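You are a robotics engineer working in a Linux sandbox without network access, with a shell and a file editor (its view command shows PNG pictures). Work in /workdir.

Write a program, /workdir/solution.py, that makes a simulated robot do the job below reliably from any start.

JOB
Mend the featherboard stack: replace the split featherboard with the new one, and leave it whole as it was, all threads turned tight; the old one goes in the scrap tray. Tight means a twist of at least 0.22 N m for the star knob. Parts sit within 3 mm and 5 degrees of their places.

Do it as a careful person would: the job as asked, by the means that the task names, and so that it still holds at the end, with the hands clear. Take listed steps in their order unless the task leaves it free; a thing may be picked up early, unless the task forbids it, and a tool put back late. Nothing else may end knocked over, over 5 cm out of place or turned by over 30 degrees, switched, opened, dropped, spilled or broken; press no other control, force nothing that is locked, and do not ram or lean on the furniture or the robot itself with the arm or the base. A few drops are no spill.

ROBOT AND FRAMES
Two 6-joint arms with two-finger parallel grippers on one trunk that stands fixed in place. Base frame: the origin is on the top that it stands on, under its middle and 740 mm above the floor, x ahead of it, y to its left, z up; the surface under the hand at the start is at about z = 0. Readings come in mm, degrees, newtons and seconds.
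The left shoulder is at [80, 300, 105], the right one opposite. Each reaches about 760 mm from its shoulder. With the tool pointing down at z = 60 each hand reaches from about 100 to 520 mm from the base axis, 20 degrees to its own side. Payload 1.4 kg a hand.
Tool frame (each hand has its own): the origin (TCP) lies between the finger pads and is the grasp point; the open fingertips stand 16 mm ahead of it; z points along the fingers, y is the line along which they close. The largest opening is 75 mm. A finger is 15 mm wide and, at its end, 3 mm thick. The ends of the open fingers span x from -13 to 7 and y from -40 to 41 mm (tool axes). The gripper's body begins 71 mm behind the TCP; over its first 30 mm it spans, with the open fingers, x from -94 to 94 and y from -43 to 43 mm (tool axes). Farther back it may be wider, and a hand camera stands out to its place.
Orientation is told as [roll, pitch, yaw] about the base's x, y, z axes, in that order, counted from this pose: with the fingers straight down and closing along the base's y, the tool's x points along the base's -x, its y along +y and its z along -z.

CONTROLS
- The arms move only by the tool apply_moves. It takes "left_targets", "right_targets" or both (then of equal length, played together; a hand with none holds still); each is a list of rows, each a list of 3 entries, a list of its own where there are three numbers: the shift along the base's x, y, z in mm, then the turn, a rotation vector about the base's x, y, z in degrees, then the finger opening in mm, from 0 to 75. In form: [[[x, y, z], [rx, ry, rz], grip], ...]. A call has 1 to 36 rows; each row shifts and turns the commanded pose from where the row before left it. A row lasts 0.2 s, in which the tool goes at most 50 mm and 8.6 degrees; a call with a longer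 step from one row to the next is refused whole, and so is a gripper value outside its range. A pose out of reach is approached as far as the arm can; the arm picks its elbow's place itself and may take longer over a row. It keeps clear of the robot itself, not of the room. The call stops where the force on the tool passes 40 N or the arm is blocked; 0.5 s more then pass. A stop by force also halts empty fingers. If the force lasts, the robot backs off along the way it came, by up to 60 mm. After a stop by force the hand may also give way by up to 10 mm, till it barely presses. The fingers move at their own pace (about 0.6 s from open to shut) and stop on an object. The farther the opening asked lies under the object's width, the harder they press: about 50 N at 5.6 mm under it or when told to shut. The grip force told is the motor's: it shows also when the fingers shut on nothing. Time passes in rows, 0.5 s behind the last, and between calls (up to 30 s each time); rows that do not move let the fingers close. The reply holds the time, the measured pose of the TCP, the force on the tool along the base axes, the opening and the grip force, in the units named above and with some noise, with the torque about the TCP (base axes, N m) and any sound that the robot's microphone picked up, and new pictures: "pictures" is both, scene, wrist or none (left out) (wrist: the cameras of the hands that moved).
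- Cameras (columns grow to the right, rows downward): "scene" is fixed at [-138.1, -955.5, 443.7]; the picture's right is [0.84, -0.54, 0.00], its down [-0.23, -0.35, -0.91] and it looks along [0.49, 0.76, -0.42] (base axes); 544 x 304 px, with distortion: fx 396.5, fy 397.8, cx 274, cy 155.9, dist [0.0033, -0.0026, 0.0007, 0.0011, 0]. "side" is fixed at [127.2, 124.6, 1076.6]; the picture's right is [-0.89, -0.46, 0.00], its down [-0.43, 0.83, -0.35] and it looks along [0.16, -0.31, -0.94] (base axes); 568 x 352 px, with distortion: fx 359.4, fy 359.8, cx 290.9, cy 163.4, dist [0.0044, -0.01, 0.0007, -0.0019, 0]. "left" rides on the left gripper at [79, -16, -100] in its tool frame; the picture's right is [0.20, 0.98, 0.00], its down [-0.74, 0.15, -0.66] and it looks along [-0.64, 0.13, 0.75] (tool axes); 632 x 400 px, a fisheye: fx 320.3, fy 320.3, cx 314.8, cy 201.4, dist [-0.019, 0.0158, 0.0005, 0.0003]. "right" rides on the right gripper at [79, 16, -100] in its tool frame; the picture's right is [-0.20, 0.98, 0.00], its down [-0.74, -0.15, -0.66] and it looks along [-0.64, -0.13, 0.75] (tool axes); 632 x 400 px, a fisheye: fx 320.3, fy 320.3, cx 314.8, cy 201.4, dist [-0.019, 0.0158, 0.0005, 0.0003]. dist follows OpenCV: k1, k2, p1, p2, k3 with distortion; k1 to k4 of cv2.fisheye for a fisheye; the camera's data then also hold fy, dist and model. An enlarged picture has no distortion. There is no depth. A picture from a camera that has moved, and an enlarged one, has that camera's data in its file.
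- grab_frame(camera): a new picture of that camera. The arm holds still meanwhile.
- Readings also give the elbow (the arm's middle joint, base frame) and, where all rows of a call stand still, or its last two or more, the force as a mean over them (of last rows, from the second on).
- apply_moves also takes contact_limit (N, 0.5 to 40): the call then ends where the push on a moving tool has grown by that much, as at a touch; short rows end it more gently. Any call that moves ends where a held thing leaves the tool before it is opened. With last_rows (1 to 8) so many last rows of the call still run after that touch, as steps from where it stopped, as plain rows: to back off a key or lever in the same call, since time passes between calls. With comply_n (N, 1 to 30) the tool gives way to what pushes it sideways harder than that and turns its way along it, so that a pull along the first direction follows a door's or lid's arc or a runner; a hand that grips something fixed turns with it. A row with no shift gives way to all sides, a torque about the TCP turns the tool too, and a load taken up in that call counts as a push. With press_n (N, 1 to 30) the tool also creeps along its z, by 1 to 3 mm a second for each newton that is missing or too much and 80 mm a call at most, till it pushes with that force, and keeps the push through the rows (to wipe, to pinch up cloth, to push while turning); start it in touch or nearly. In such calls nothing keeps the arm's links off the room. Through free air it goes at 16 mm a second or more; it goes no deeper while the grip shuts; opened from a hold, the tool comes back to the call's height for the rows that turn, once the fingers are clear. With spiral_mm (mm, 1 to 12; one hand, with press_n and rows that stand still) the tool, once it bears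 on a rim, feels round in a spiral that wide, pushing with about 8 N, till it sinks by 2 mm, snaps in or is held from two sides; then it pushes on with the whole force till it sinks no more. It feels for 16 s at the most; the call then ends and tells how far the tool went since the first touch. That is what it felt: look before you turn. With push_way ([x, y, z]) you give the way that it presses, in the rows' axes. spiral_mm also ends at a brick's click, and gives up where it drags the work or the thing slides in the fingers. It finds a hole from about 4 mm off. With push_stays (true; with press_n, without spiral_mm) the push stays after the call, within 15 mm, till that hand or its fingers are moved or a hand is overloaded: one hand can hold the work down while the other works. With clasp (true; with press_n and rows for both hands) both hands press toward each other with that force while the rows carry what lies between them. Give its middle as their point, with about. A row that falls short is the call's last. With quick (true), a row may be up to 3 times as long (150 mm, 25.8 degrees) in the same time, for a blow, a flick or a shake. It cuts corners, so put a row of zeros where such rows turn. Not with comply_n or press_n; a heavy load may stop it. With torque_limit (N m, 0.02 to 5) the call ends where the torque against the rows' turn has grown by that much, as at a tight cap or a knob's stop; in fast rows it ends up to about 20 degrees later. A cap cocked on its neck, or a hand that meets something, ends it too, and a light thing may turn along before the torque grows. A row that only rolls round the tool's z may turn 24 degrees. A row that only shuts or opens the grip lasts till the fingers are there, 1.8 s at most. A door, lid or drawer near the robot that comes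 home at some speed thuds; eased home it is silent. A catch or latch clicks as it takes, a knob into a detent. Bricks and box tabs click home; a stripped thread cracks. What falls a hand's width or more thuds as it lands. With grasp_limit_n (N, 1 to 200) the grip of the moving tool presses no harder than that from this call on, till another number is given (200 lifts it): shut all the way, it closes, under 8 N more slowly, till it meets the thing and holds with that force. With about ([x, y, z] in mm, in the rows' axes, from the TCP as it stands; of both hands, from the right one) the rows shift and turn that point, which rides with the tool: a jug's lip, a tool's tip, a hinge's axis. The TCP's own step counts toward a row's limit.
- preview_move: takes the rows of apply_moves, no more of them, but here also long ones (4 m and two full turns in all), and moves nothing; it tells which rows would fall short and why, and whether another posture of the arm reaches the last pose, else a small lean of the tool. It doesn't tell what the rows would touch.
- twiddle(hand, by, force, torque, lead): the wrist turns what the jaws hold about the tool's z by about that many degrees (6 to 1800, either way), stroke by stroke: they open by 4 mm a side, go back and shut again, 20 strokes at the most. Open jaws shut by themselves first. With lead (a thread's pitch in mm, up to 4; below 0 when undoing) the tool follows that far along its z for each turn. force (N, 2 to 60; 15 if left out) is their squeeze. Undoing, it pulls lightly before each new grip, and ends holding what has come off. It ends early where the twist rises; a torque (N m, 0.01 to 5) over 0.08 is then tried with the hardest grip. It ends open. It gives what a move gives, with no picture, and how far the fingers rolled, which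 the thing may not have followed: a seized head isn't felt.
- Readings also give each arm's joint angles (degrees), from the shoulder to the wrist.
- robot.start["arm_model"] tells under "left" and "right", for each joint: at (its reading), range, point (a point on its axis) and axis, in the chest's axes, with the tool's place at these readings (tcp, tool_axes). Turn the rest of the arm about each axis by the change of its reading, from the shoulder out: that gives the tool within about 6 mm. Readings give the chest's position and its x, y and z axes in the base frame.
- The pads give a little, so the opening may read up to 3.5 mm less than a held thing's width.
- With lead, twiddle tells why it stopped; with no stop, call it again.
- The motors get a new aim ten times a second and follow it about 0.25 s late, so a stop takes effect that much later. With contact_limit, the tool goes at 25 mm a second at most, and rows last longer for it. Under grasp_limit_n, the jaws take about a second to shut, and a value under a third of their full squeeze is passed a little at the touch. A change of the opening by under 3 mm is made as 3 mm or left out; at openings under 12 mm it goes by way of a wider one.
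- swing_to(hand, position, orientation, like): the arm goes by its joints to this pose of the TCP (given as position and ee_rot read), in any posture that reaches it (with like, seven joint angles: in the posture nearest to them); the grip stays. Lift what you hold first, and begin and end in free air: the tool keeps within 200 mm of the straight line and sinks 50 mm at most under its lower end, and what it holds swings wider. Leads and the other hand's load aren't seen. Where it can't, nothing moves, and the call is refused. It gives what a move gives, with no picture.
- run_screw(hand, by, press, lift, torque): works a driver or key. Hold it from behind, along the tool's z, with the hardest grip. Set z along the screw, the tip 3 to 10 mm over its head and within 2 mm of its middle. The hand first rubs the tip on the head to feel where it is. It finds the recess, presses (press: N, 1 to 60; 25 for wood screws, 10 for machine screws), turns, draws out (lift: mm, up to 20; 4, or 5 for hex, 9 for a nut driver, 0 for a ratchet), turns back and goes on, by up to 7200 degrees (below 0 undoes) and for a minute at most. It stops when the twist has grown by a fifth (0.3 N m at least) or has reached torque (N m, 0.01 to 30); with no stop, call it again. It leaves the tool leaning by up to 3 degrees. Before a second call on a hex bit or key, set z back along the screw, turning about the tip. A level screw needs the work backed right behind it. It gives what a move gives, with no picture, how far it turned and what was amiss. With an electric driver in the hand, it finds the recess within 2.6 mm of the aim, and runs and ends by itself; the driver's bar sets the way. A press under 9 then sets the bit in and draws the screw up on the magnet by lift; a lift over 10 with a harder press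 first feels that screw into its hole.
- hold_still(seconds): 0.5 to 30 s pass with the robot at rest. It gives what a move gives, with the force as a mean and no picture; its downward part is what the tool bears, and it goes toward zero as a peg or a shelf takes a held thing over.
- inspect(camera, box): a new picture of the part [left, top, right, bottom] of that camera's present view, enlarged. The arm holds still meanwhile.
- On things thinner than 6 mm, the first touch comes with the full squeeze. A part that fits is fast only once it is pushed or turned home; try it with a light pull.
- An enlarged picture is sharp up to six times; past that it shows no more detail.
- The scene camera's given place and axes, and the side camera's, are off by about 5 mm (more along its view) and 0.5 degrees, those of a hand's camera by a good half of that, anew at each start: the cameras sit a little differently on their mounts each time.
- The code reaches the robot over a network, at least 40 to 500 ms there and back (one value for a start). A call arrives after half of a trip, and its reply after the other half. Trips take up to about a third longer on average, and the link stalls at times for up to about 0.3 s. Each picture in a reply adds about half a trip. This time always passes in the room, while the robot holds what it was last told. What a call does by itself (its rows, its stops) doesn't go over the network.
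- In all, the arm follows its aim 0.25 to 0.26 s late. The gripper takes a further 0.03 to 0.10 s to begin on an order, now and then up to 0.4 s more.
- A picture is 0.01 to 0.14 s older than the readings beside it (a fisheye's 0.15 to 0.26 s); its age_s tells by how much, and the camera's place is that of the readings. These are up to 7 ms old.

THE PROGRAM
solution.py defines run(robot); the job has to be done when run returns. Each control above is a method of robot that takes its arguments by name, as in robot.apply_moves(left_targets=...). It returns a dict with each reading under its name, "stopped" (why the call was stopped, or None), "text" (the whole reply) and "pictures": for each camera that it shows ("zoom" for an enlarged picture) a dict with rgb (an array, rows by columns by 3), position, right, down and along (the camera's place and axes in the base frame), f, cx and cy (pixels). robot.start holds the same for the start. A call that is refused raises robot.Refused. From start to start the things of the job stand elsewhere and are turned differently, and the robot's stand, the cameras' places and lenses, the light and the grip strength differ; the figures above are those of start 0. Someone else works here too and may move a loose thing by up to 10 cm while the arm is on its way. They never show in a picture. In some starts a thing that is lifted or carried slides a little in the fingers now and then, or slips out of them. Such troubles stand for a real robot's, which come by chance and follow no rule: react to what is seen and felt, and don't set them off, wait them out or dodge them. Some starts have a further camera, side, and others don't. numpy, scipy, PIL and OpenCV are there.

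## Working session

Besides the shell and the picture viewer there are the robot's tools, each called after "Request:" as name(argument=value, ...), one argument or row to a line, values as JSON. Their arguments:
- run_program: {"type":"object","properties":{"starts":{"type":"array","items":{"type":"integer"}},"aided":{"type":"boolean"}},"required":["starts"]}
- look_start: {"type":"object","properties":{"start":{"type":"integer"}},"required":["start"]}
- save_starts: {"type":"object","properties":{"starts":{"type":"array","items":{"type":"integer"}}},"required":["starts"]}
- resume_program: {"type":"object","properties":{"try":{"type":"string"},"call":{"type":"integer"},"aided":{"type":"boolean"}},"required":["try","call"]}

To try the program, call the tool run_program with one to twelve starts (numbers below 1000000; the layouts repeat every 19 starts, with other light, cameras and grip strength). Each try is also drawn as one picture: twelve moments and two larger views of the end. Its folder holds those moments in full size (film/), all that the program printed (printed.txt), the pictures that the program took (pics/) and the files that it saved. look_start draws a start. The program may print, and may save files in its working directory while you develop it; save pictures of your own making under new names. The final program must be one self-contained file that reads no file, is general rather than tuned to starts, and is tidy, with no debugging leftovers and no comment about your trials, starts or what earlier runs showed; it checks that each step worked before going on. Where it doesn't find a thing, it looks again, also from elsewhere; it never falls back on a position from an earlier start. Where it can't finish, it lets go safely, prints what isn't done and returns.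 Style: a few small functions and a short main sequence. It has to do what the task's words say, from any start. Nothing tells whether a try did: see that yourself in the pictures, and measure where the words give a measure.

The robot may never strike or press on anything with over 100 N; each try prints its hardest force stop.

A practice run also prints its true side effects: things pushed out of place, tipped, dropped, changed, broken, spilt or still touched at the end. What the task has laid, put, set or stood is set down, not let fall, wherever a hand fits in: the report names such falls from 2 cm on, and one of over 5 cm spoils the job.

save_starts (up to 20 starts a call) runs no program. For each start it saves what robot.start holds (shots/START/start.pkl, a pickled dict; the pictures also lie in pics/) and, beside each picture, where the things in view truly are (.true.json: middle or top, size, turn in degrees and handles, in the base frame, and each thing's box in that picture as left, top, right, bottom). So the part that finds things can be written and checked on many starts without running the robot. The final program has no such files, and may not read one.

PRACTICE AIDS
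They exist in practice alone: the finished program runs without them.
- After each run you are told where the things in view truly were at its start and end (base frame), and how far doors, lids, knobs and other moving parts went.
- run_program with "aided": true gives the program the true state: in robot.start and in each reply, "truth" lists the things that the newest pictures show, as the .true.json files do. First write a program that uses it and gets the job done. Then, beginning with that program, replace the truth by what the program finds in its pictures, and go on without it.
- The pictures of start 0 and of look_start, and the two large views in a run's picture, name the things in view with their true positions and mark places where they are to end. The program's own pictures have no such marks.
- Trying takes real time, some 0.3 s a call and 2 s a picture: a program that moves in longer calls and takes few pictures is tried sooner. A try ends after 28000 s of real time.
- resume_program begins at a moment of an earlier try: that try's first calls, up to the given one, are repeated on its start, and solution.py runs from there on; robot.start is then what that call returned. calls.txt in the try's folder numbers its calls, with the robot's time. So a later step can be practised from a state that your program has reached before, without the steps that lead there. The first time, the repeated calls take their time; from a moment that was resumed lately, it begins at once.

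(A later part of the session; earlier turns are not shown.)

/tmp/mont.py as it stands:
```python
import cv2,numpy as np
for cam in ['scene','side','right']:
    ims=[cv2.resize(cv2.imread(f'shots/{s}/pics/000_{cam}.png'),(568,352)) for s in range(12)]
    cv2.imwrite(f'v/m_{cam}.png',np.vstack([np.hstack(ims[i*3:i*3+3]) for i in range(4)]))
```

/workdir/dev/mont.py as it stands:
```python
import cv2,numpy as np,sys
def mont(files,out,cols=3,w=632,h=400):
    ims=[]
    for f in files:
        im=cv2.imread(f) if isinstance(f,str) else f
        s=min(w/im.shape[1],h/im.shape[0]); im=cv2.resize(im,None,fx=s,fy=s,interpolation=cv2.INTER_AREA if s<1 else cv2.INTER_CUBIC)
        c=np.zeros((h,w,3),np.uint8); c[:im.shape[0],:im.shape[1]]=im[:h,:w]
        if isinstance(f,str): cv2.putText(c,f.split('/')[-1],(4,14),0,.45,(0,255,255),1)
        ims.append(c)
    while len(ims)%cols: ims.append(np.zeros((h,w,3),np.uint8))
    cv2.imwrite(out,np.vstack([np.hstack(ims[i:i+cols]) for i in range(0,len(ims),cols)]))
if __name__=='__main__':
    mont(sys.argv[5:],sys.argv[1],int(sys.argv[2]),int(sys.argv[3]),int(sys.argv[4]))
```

View /workdir/v/a.png

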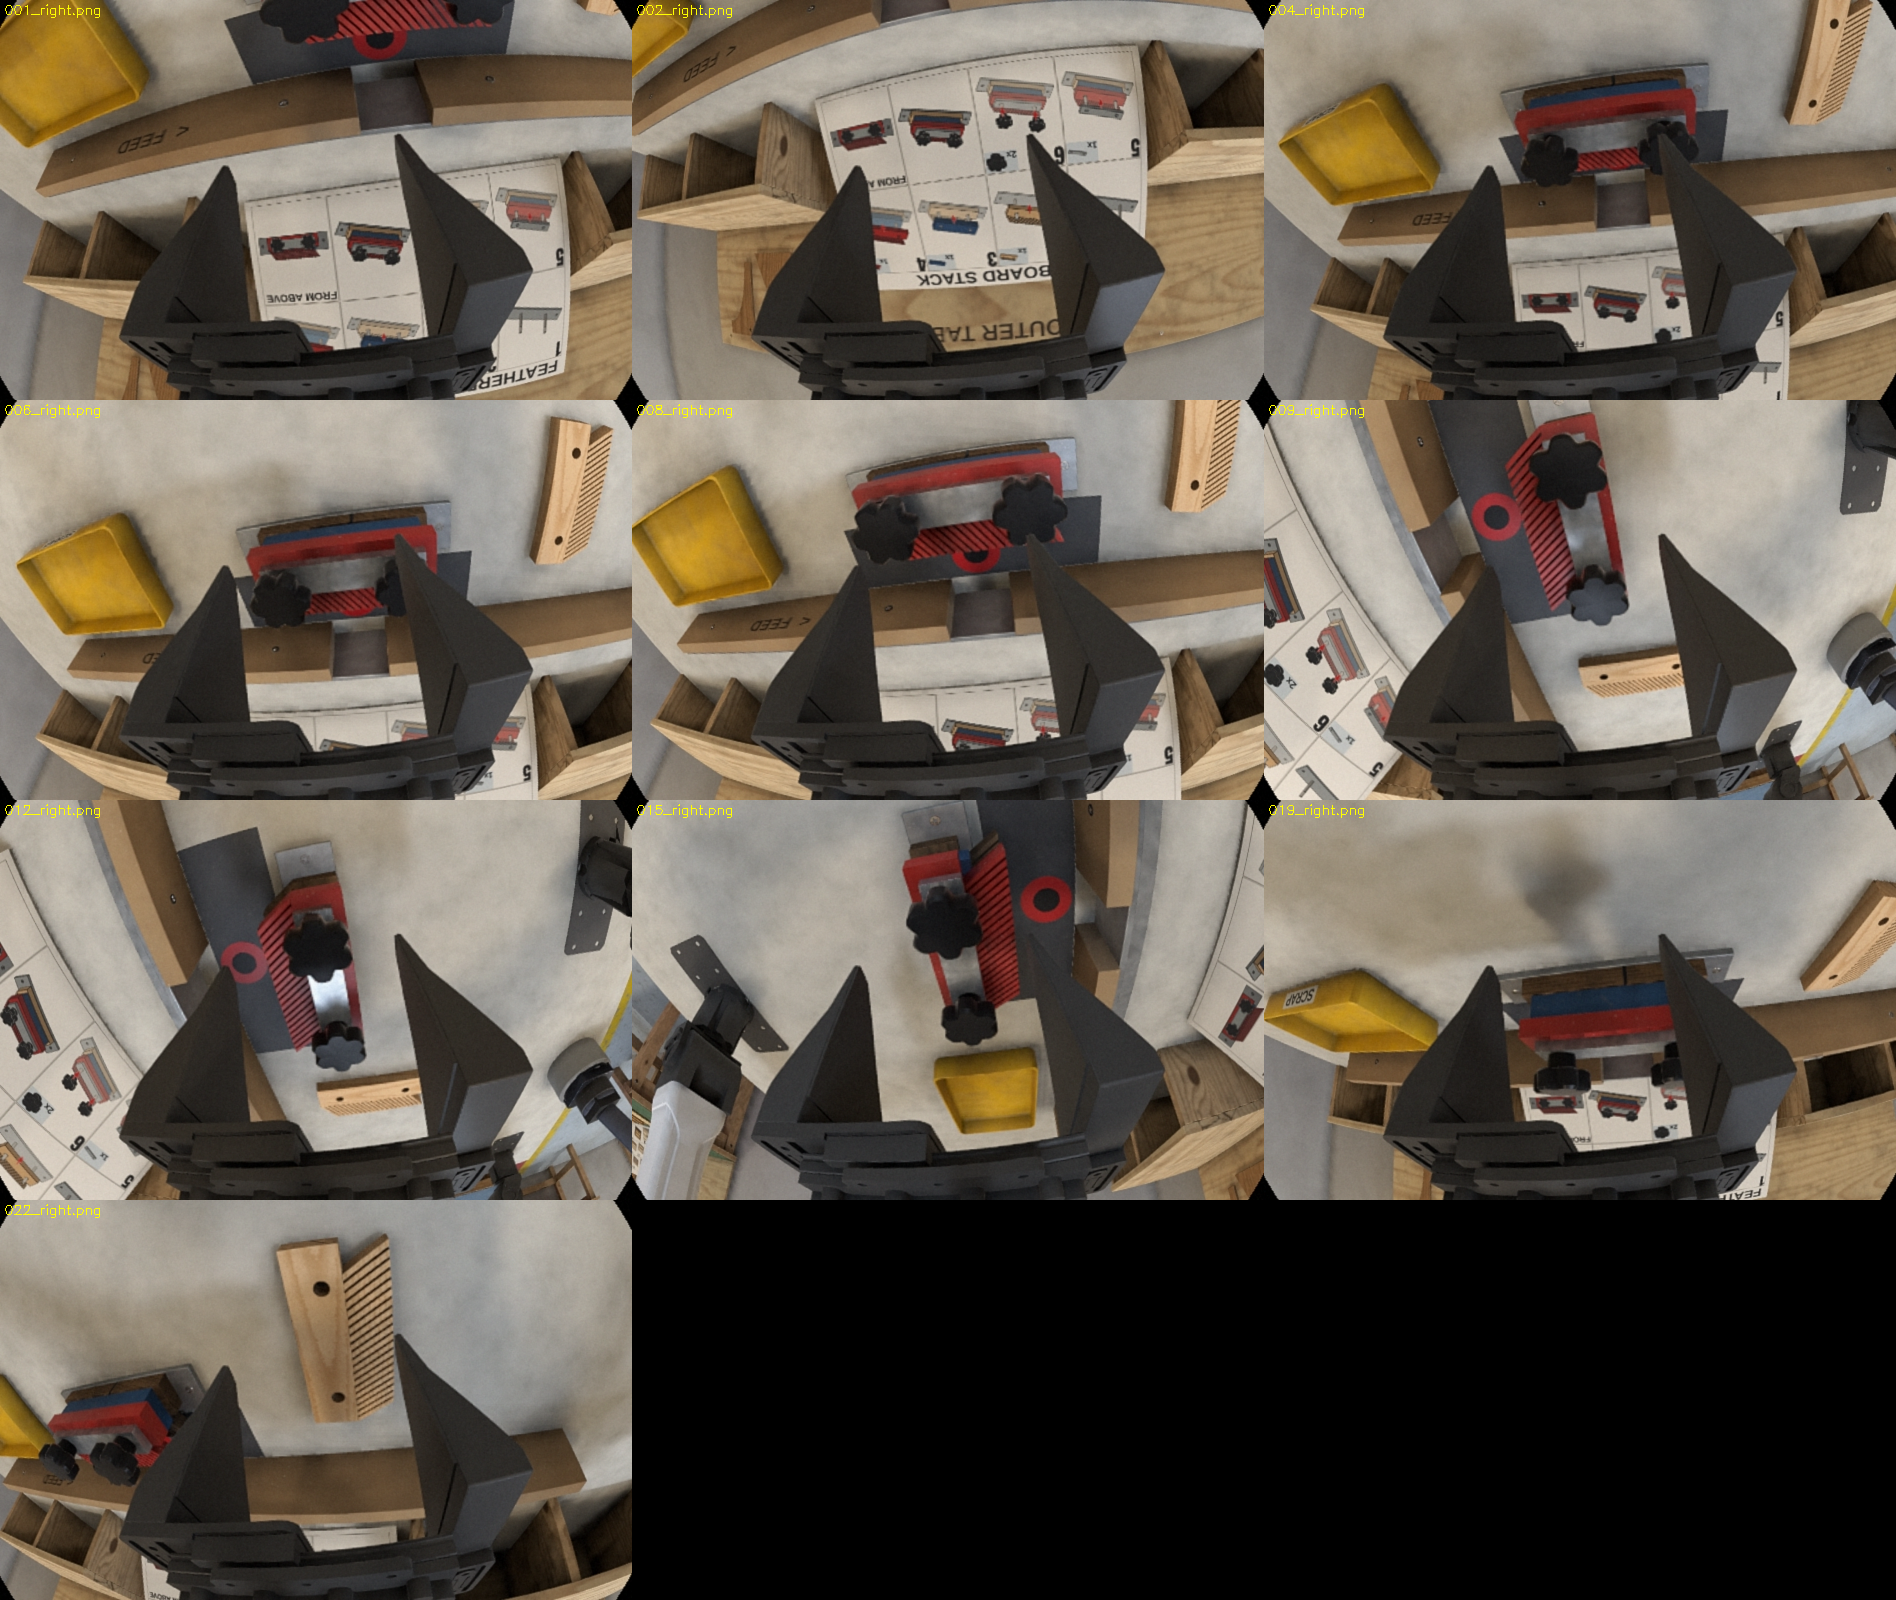

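View /workdir/v/b.png

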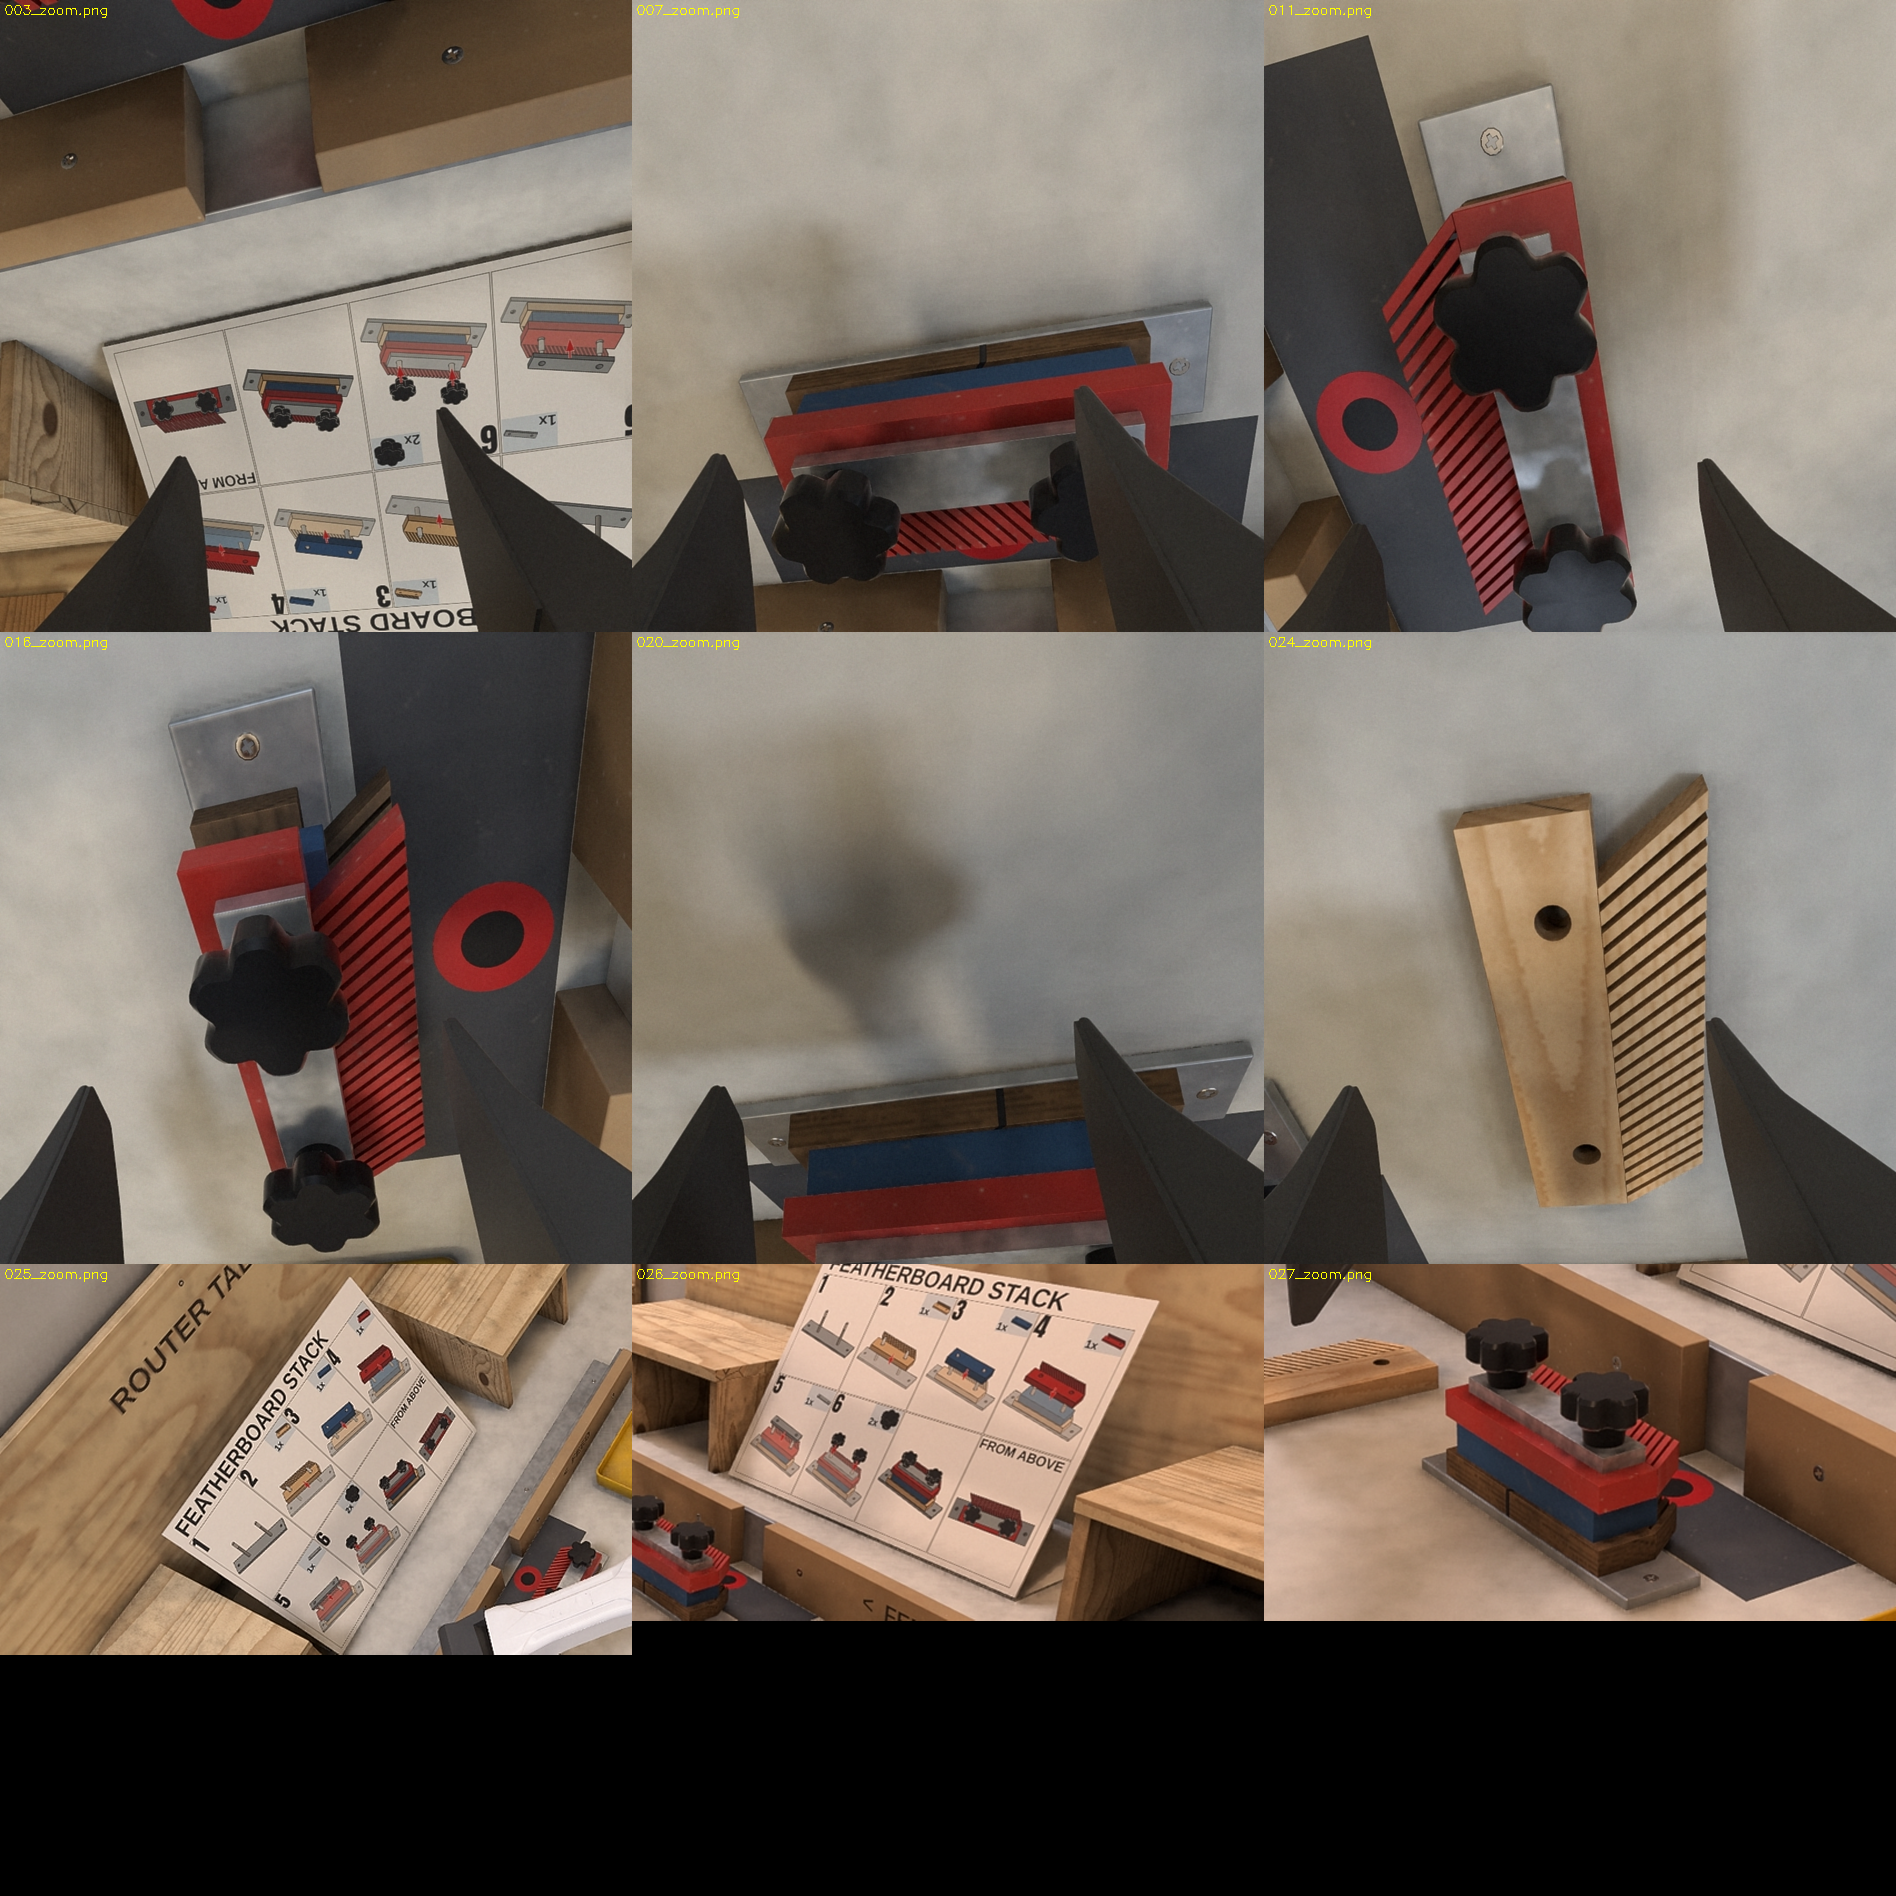

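```bash
cd /workdir/dev; cat > ov0.py <<'E'
import pickle,numpy as np,cv2
from mont import mont
L=pickle.load(open('../runs/002_start0/log.pkl','rb'))
print(L[3].keys()); print(L[3]['truth'])
print(L[2].keys())
def proj(pic,P):
    R=np.array([pic['right'],pic['down'],pic['along']]); q=(P-pic['position'])@R.T
    if pic.get('model')=='fisheye':
        r=np.hypot(q[:,0],q[:,1]); th=np.arctan2(r,q[:,2]); k=pic['dist']; t2=th*th
        d=th*(1+t2*(k[0]+t2*(k[1]+t2*(k[2]+t2*k[3]))))/r
        return q[:,:2]*d[:,None]*pic['f']+[pic['cx'],pic['cy']]
    return q[:,:2]/q[:,2:]*pic['f']+[pic['cx'],pic['cy']]
def box(c,s):
    x,y,z=s; pts=[]
    for zz in (-1,1):
        k=np.array([[-1,-1,zz],[1,-1,zz],[1,1,zz],[-1,1,zz],[-1,-1,zz]])*np.array(s)/2+c
        pts.append(np.vstack([np.linspace(k[i],k[i+1],20) for i in range(4)]))
    return pts
ims=[]
for r in L:
    for n,p in r['pictures'].items():
        if n!='zoom': continue
        im=p['rgb'][...,::-1].copy()
        for c,s in [([359,-250,45],[58,130,14]),([350,-250,56],[24,112,8]),([350,-210,80],[39,39,14]),([350,-290,80],[39,39,14]),([327,-47,7],[130,58,14])]:
            for P in box(np.array(c),s):
                u=proj(p,P); cv2.polylines(im,[np.int32(np.clip(u,-1e4,1e4))],False,(0,255,0),1)
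        ims.append(im)
mont([ims[i] for i in (1,2,3,4,5,8)],'../v/a.png',3,632,632)
E
python3 ov0.py
```

```text
dict_keys(['stopped', 'text', 'time', 'left_position', 'left_ee_rot', 'left_contact_force', 'left_mean force', 'left_torque', 'left_width', 'left_finger_force', 'left_joint angles', 'left_elbow', 'right_position', 'right_ee_rot', 'right_contact_force', 'right_mean force', 'right_torque', 'right_width', 'right_finger_force', 'right_joint angles', 'right_elbow', "right joints allow a turn about the tool's z of", 'chest position', 'chest axes', 'truth', 'pictures'])
[{'name': 'new featherboard', 'centre': [327.0, -47.0, 7.0], 'size': [130.0, 58.0, 14.0], 'yaw': -3.0, 'tilt': 0, 'foot_top_z': [0.0, 14.0]}, {'name': 'spacer block', 'centre': [350.0, -250.0, 29.0], 'size': [116.0, 36.0, 18.0], 'yaw': -90.0, 'tilt': 0, 'foot_top_z': [20.0, 38.0]}, {'name': 'red featherboard', 'centre': [359.0, -250.0, 45.0], 'size': [130.0, 58.0, 14.0], 'yaw': -90.0, 'tilt': 0, 'foot_top_z': [38.0, 52.0]}, {'name': 'clamp bar', 'centre': [350.0, -250.0, 56.0], 'size': [112.0, 24.0, 8.0], 'yaw': -90.0, 'tilt': 0, 'foot_top_z': [52.0, 60.0]}, {'name': 'star knob', 'centre': [350.0, -210.0, 73.0], 'size': [39.0, 39.0, 27.0], 'yaw': -90.0, 'tilt': 0, 'foot_top_z': [60.0, 87.0]}, {'name': 'star knob', 'centre': [350.0, -290.0, 73.0], 'size': [39.0, 39.0, 27.0], 'yaw': -90.0, 'tilt': 0, 'foot_top_z': [60.0, 87.0]}, {'name': 'split featherboard', 'centre': [359.0, -250.0, 13.0], 'size': [130.0, 58.0, 14.0], 'yaw': -90.0, 'tilt': 0, 'foot_top_z': [6.0, 20.0]}, {'name': 'scrap tray', 'top': [345.0, -540.0, 4.0], 'size': [194.0, 119.0], 'yaw': -90.0}, {'name': 'scrap tray', 'centre': [345.0, -540.0, 16.0], 'size': [200.0, 125.0, 32.0], 'yaw': -90.0, 'tilt': 0, 'foot_top_z': [0.0, 32.0]}, {'name':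 'leaflet', 'centre': [706.0, -225.0, 133.0], 'size': [420.0, 193.0, 265.0], 'yaw': -88.0, 'tilt': 0, 'foot_top_z': [0.0, 265.0]}]
dict_keys(['stopped', 'text', '1.46 times; it has an f, cx and cy of its own', 'truth', 'pictures'])
```

View /workdir/v/a.png

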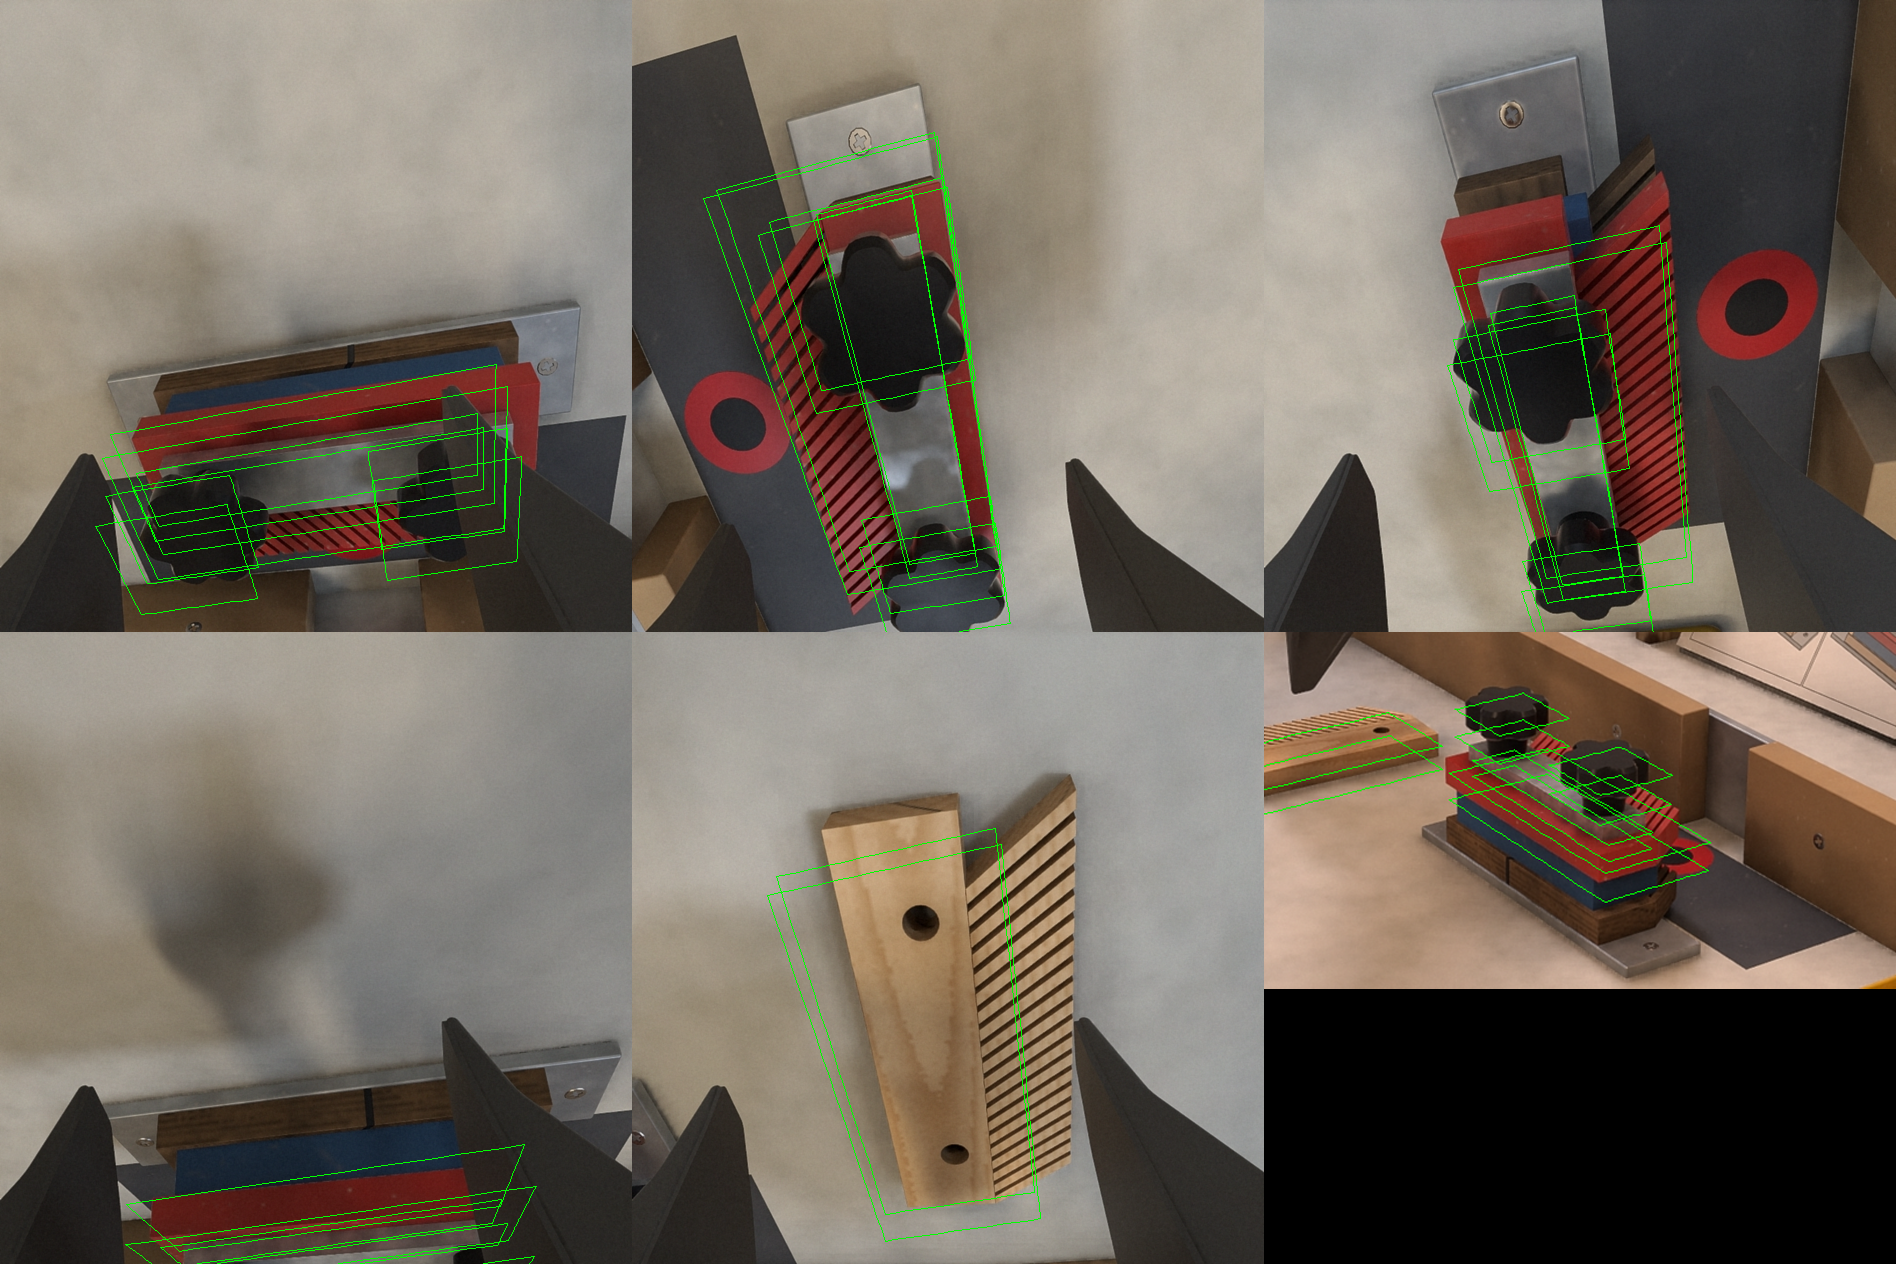

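```bash
cd /workdir && cat > solution.py <<'E'
import numpy as np, pickle
from scipy.spatial.transform import Rotation as Rot
R0=np.diag([-1.,1,-1])
def ori(r,p,y): return Rot.from_euler('xyz',[r,p,y],degrees=True).as_matrix()@R0
LOG=[]
def run(robot):
    S={'r':robot.start}
    y0=[t for t in robot.start['truth'] if t['name']=='clamp bar'][0]['centre'][1]
    LOG.append(robot.start)
    def go(p,R,grip=75,pics='wrist',z=None):
        r=S['r']; p=np.array(p)+[0,y0,0]
        P=np.array(r['right_position']);Q=ori(*r['right_ee_rot'])
        d=np.array(p)-P; w=Rot.from_matrix(R@Q.T).as_rotvec(degrees=True)
        n=int(max(np.linalg.norm(d)/25,np.linalg.norm(w)/7,3))+1
        rows=[[list(d/n),list(w/n),grip]]*n+[[[0,0,0],[0,0,0],grip]]*3
        r=robot.apply_moves(right_targets=rows,pictures=pics)
        S['r']=r; r['target']=(p,R); LOG.append(r)
        if z: zoom('right',z)
        return r
    def zoom(cam,box):
        r=robot.inspect(camera=cam,box=box); r['box']=box; LOG.append(r)
    B=[160,0,470,310]
    go([350,0,135],ori(0,0,0),z=B)
    go([310,0,135],ori(0,15,0),z=[116,0,516,400])
    go([330,0,125],ori(0,0,45),z=B)
    go([350,-40,125],ori(0,0,90),z=B)
    go([350,-40,110],ori(0,0,90),z=B)
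    go([350,0,125],ori(0,0,90),z=B)
    go([350,40,125],ori(0,0,90),z=B)
    go([350,-90,125],ori(0,0,90),z=B)
    go([330,-130,60],ori(0,0,80),z=B)
    go([330,-130,125],ori(0,0,80),pics='none')
    go([345,-290,100],ori(0,0,0),z=B)
    go([300,-150,125],ori(0,0,0),z=B)
    go([300,130,125],ori(0,0,0),z=B)
    go([350,130,125],ori(0,0,-80),z=B)
    go([350,40,125],ori(0,0,-90),z=B)
    go([350,0,125],ori(0,0,-90),z=B)
    go([330,0,125],ori(0,0,-45),z=B)
    go([220,0,125],ori(0,0,0),z=B)
    go([230,-100,60],ori(0,0,0),pics='none')
    go([230,-100,60],ori(0,0,70),pics='none')
    go([200,-200,40],ori(0,0,-60),pics='none')
    for g in [75,60,45,30,15,0]:
        go([200,-200,40],ori(0,0,-60),grip=g,z=[180,90,450,360])
    pickle.dump(LOG,open('log.pkl','wb'))
E
```

```text
(no output)
```

Request:
run_program(
  starts=[0,6,8],
  aided=true,
)

```text
start 0: the program ran to its end; ended at 72 s after 50 calls; force stops 0; side effects: none; picture: runs/003_start0/film.png
truly, at the start (base frame, mm): new featherboard middle [327.0, -47.0, 7.0], turned -3.0 degrees; spacer block middle [350.0, -250.0, 29.0], turned -90.0 degrees; red featherboard middle [359.0, -250.0, 45.0], turned -90.0 degrees; clamp bar middle [350.0, -250.0, 56.0], turned -90.0 degrees; star knob middle [350.0, -210.0, 73.0], turned -90.0 degrees; star knob middle [350.0, -290.0, 73.0], turned -90.0 degrees; split featherboard middle [359.0, -250.0, 13.0], turned -90.0 degrees; scrap tray top [345.0, -540.0, 4.0], turned -90.0 degrees; scrap tray middle [345.0, -540.0, 16.0], turned -90.0 degrees; leaflet middle [706.0, -225.0, 133.0], turned -88.0 degrees
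truly, at the end (base frame, mm): new featherboard middle [327.0, -47.0, 7.0], turned -3.0 degrees; spacer block middle [350.0, -250.0, 29.0], turned -90.0 degrees; red featherboard middle [359.0, -250.0, 45.0], turned -90.0 degrees; clamp bar middle [350.0, -250.0, 56.0], turned -90.0 degrees; star knob middle [350.0, -210.0, 73.0], turned -90.0 degrees; star knob middle [350.0, -290.0, 73.0], turned -90.0 degrees; split featherboard middle [359.0, -250.0, 13.0], turned -90.0 degrees; scrap tray top [345.0, -540.0, 4.0], turned -90.0 degrees; scrap tray middle [345.0, -540.0, 16.0], turned -90.0 degrees

start 6: the program ran to its end; ended at 91 s after 50 calls; force stops 0; side effects: none; picture: runs/003_start6/film.png
truly, at the start (base frame, mm): new featherboard middle [291.0, -17.0, 7.0], turned -26.0 degrees; spacer block middle [350.0, -200.0, 29.0], turned -90.0 degrees; red featherboard middle [359.0, -200.0, 45.0], turned -90.0 degrees; clamp bar middle [350.0, -200.0, 56.0], turned -90.0 degrees; star knob middle [350.0, -160.0, 73.0], turned -90.0 degrees; star knob middle [350.0, -240.0, 73.0], turned -90.0 degrees; split featherboard middle [359.0, -200.0, 13.0], turned -90.0 degrees; scrap tray top [345.0, -490.0, 4.0], turned -90.0 degrees; scrap tray middle [345.0, -490.0, 16.0], turned -90.0 degrees; leaflet middle [664.0, -188.0, 133.0], turned -94.0 degrees
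truly, at the end (base frame, mm): new featherboard middle [291.0, -17.0, 7.0], turned -26.0 degrees; spacer block middle [350.0, -200.0, 29.0], turned -90.0 degrees; red featherboard middle [359.0, -200.0, 45.0], turned -90.0 degrees; clamp bar middle [350.0, -200.0, 56.0], turned -90.0 degrees; star knob middle [350.0, -160.0, 73.0], turned -90.0 degrees; star knob middle [350.0, -240.0, 73.0], turned -90.0 degrees; split featherboard middle [359.0, -200.0, 13.0], turned -90.0 degrees; scrap tray top [345.0, -490.0, 4.0], turned -90.0 degrees; scrap tray middle [345.0, -490.0, 16.0], turned -90.0 degrees

start 8: the program ran to its end; ended at 71 s after 50 calls; force stops 0; side effects: none; picture: runs/003_start8/film.png
truly, at the start (base frame, mm): new featherboard middle [217.0, -26.0, 7.0], turned -73.0 degrees; spacer block middle [350.0, -300.0, 29.0], turned -90.0 degrees; red featherboard middle [359.0, -300.0, 45.0], turned -90.0 degrees; clamp bar middle [350.0, -300.0, 56.0], turned -90.0 degrees; star knob middle [350.0, -260.0, 73.0], turned -90.0 degrees; star knob middle [350.0, -340.0, 73.0], turned -90.0 degrees; split featherboard middle [359.0, -300.0, 13.0], turned -90.0 degrees; scrap tray top [345.0, -590.0, 4.0], turned -90.0 degrees; leaflet middle [670.0, -319.0, 133.0], turned -95.0 degrees; scrap tray middle [345.0, -590.0, 16.0], turned -90.0 degrees
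truly, at the end (base frame, mm): new featherboard middle [217.0, -26.0, 7.0], turned -73.0 degrees; spacer block middle [350.0, -300.0, 29.0], turned -90.0 degrees; red featherboard middle [359.0, -300.0, 45.0], turned -90.0 degrees; clamp bar middle [350.0, -300.0, 56.0], turned -90.0 degrees; star knob middle [350.0, -260.0, 73.0], turned -90.0 degrees; star knob middle [350.0, -340.0, 73.0], turned -90.0 degrees; split featherboard middle [359.0, -300.0, 13.0], turned -90.0 degrees; scrap tray top [345.0, -590.0, 4.0], turned -90.0 degrees; scrap tray middle [345.0, -590.0, 16.0], turned -90.0 degrees
```

```bash
ls /workdir/runs
```

```text
002_start0
003_start0
003_start6
003_start8
```

```bash
cd /workdir; P=runs/003_start0/pics; python3 dev/mont.py v/a.png 4 474 474 $(ls $P/*zoom.png | head -17) $(ls $P/*zoom.png | tail -6 | sed -n '1p;4p;6p'); python3 - <<'E'
import pickle
L=pickle.load(open('/workdir/runs/003_start0/log.pkl','rb'))
for r in L:
    if 'zoom' in r['pictures']: p=r['pictures']['zoom']; print(r['box'],p['f'],p['cx'],p['cy'],p['rgb'].shape)
    elif 'target' in r: print(r['target'][0],r['right_position'],r['right_ee_rot'],r['right_width'],r['stopped'])
E
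```

```text
[ 350. -250.  135.] [350.8, -248.7, 134.2] [0.2, 0.3, 0.0] 75.1 None
[160, 0, 470, 310] 505.4 315.2 423.3 (632, 632, 3)
[ 310. -250.  135.] [321.6, -250.6, 133.5] [-0.1, 9.7, -0.2] 75.1 None
[116, 0, 516, 400] 363.0 313.1 318.9 (632, 632, 3)
[ 330. -250.  125.] [326.1, -251.1, 123.8] [0.1, 1.2, 45.2] 75.1 None
[160, 0, 470, 310] 505.4 315.2 423.3 (632, 632, 3)
[ 350. -290.  125.] [350.8, -287.9, 125.6] [0.2, -0.1, 90.1] 75.1 None
[160, 0, 470, 310] 505.4 315.2 423.3 (632, 632, 3)
[ 350. -290.  110.] [349.4, -290.3, 111.2] [-0.2, -0.2, 90.0] 75.1 None
[160, 0, 470, 310] 505.4 315.2 423.3 (632, 632, 3)
[ 350. -250.  125.] [349.8, -250.7, 125.0] [-0.4, -0.2, 90.0] 75.1 None
[160, 0, 470, 310] 505.4 315.2 423.3 (632, 632, 3)
[ 350. -210.  125.] [351.9, -210.9, 124.5] [-0.1, -0.1, 90.1] 75.1 None
[160, 0, 470, 310] 505.4 315.2 423.3 (632, 632, 3)
[ 350. -340.  125.] [348.8, -337.0, 123.5] [0.6, 0.5, 89.7] 75.1 None
[160, 0, 470, 310] 505.4 315.2 423.3 (632, 632, 3)
[ 330. -380.   60.] [331.4, -382.7, 62.0] [-0.3, 0.1, 80.2] 75.1 None
[160, 0, 470, 310] 505.4 315.2 423.3 (632, 632, 3)
[ 330. -380.  125.] [329.7, -379.8, 124.0] [0.2, -0.2, 79.9] 75.1 None
[ 345. -540.  100.] [346.0, -539.5, 101.9] [-0.4, -0.1, 0.0] 75.1 None
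[160, 0, 470, 310] 505.4 315.2 423.3 (632, 632, 3)
[ 300. -400.  125.] [298.9, -399.8, 123.8] [0.1, 0.2, -0.1] 75.1 None
[160, 0, 470, 310] 505.4 315.2 423.3 (632, 632, 3)
[ 300. -120.  125.] [297.8, -120.0, 123.8] [0.7, 0.0, -0.1] 75.1 None
[160, 0, 470, 310] 505.4 315.2 423.3 (632, 632, 3)
[ 350. -120.  125.] [352.1, -119.4, 124.4] [-0.7, -0.2, -79.7] 75.1 None
[160, 0, 470, 310] 505.4 315.2 423.3 (632, 632, 3)
[ 350. -210.  125.] [350.4, -210.2, 126.1] [-0.2, 0.1, -90.2] 75.1 None
[160, 0, 470, 310] 505.4 315.2 423.3 (632, 632, 3)
[ 350. -250.  125.] [348.4, -249.6, 123.4] [0.1, -0.3, -90.2] 75.1 None
[160, 0, 470, 310] 505.4 315.2 423.3 (632, 632, 3)
[ 330. -250.  125.] [330.3, -252.5, 126.0] [0.1, 0.2, -44.8] 75.1 None
[160, 0, 470, 310] 505.4 315.2 423.3 (632, 632, 3)
[ 220. -250.  125.] [220.9, -246.9, 126.1] [0.3, 0.3, -0.3] 75.1 None
[160, 0, 470, 310] 505.4 315.2 423.3 (632, 632, 3)
[ 230. -350.   60.] [228.8, -351.5, 62.4] [-0.4, -0.3, 0.2] 75.1 None
[ 230. -350.   60.] [231.2, -351.2, 56.8] [0.1, -0.1, 69.9] 75.1 None
[ 200. -450.   40.] [198.7, -449.0, 39.5] [-0.1, 0.2, -59.4] 75.1 None
[ 200. -450.   40.] [200.0, -449.7, 39.8] [0.2, 0.2, -60.2] 75.1 None
[180, 90, 450, 360] 636.6 315.2 253.9 (632, 632, 3)
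[ 200. -450.   40.] [200.9, -450.6, 40.7] [0.2, 0.1, -60.1] 59.9 None
[180, 90, 450, 360] 636.6 315.2 253.9 (632, 632, 3)
[ 200. -450.   40.] [200.5, -450.4, 40.9] [-0.1, 0.0, -60.1] 45.1 None
[180, 90, 450, 360] 636.6 315.2 253.9 (632, 632, 3)
[ 200. -450.   40.] [199.8, -450.0, 39.8] [-0.1, 0.1, -60.1] 30.0 None
[180, 90, 450, 360] 636.6 315.2 253.9 (632, 632, 3)
[ 200. -450.   40.] [199.8, -449.4, 40.0] [0.0, -0.1, -60.2] 15.2 None
[180, 90, 450, 360] 636.6 315.2 253.9 (632, 632, 3)
[ 200. -450.   40.] [199.2, -449.9, 39.7] [0.0, -0.4, -59.8] 0.0 None
[180, 90, 450, 360] 636.6 315.2 253.9 (632, 632, 3)
```

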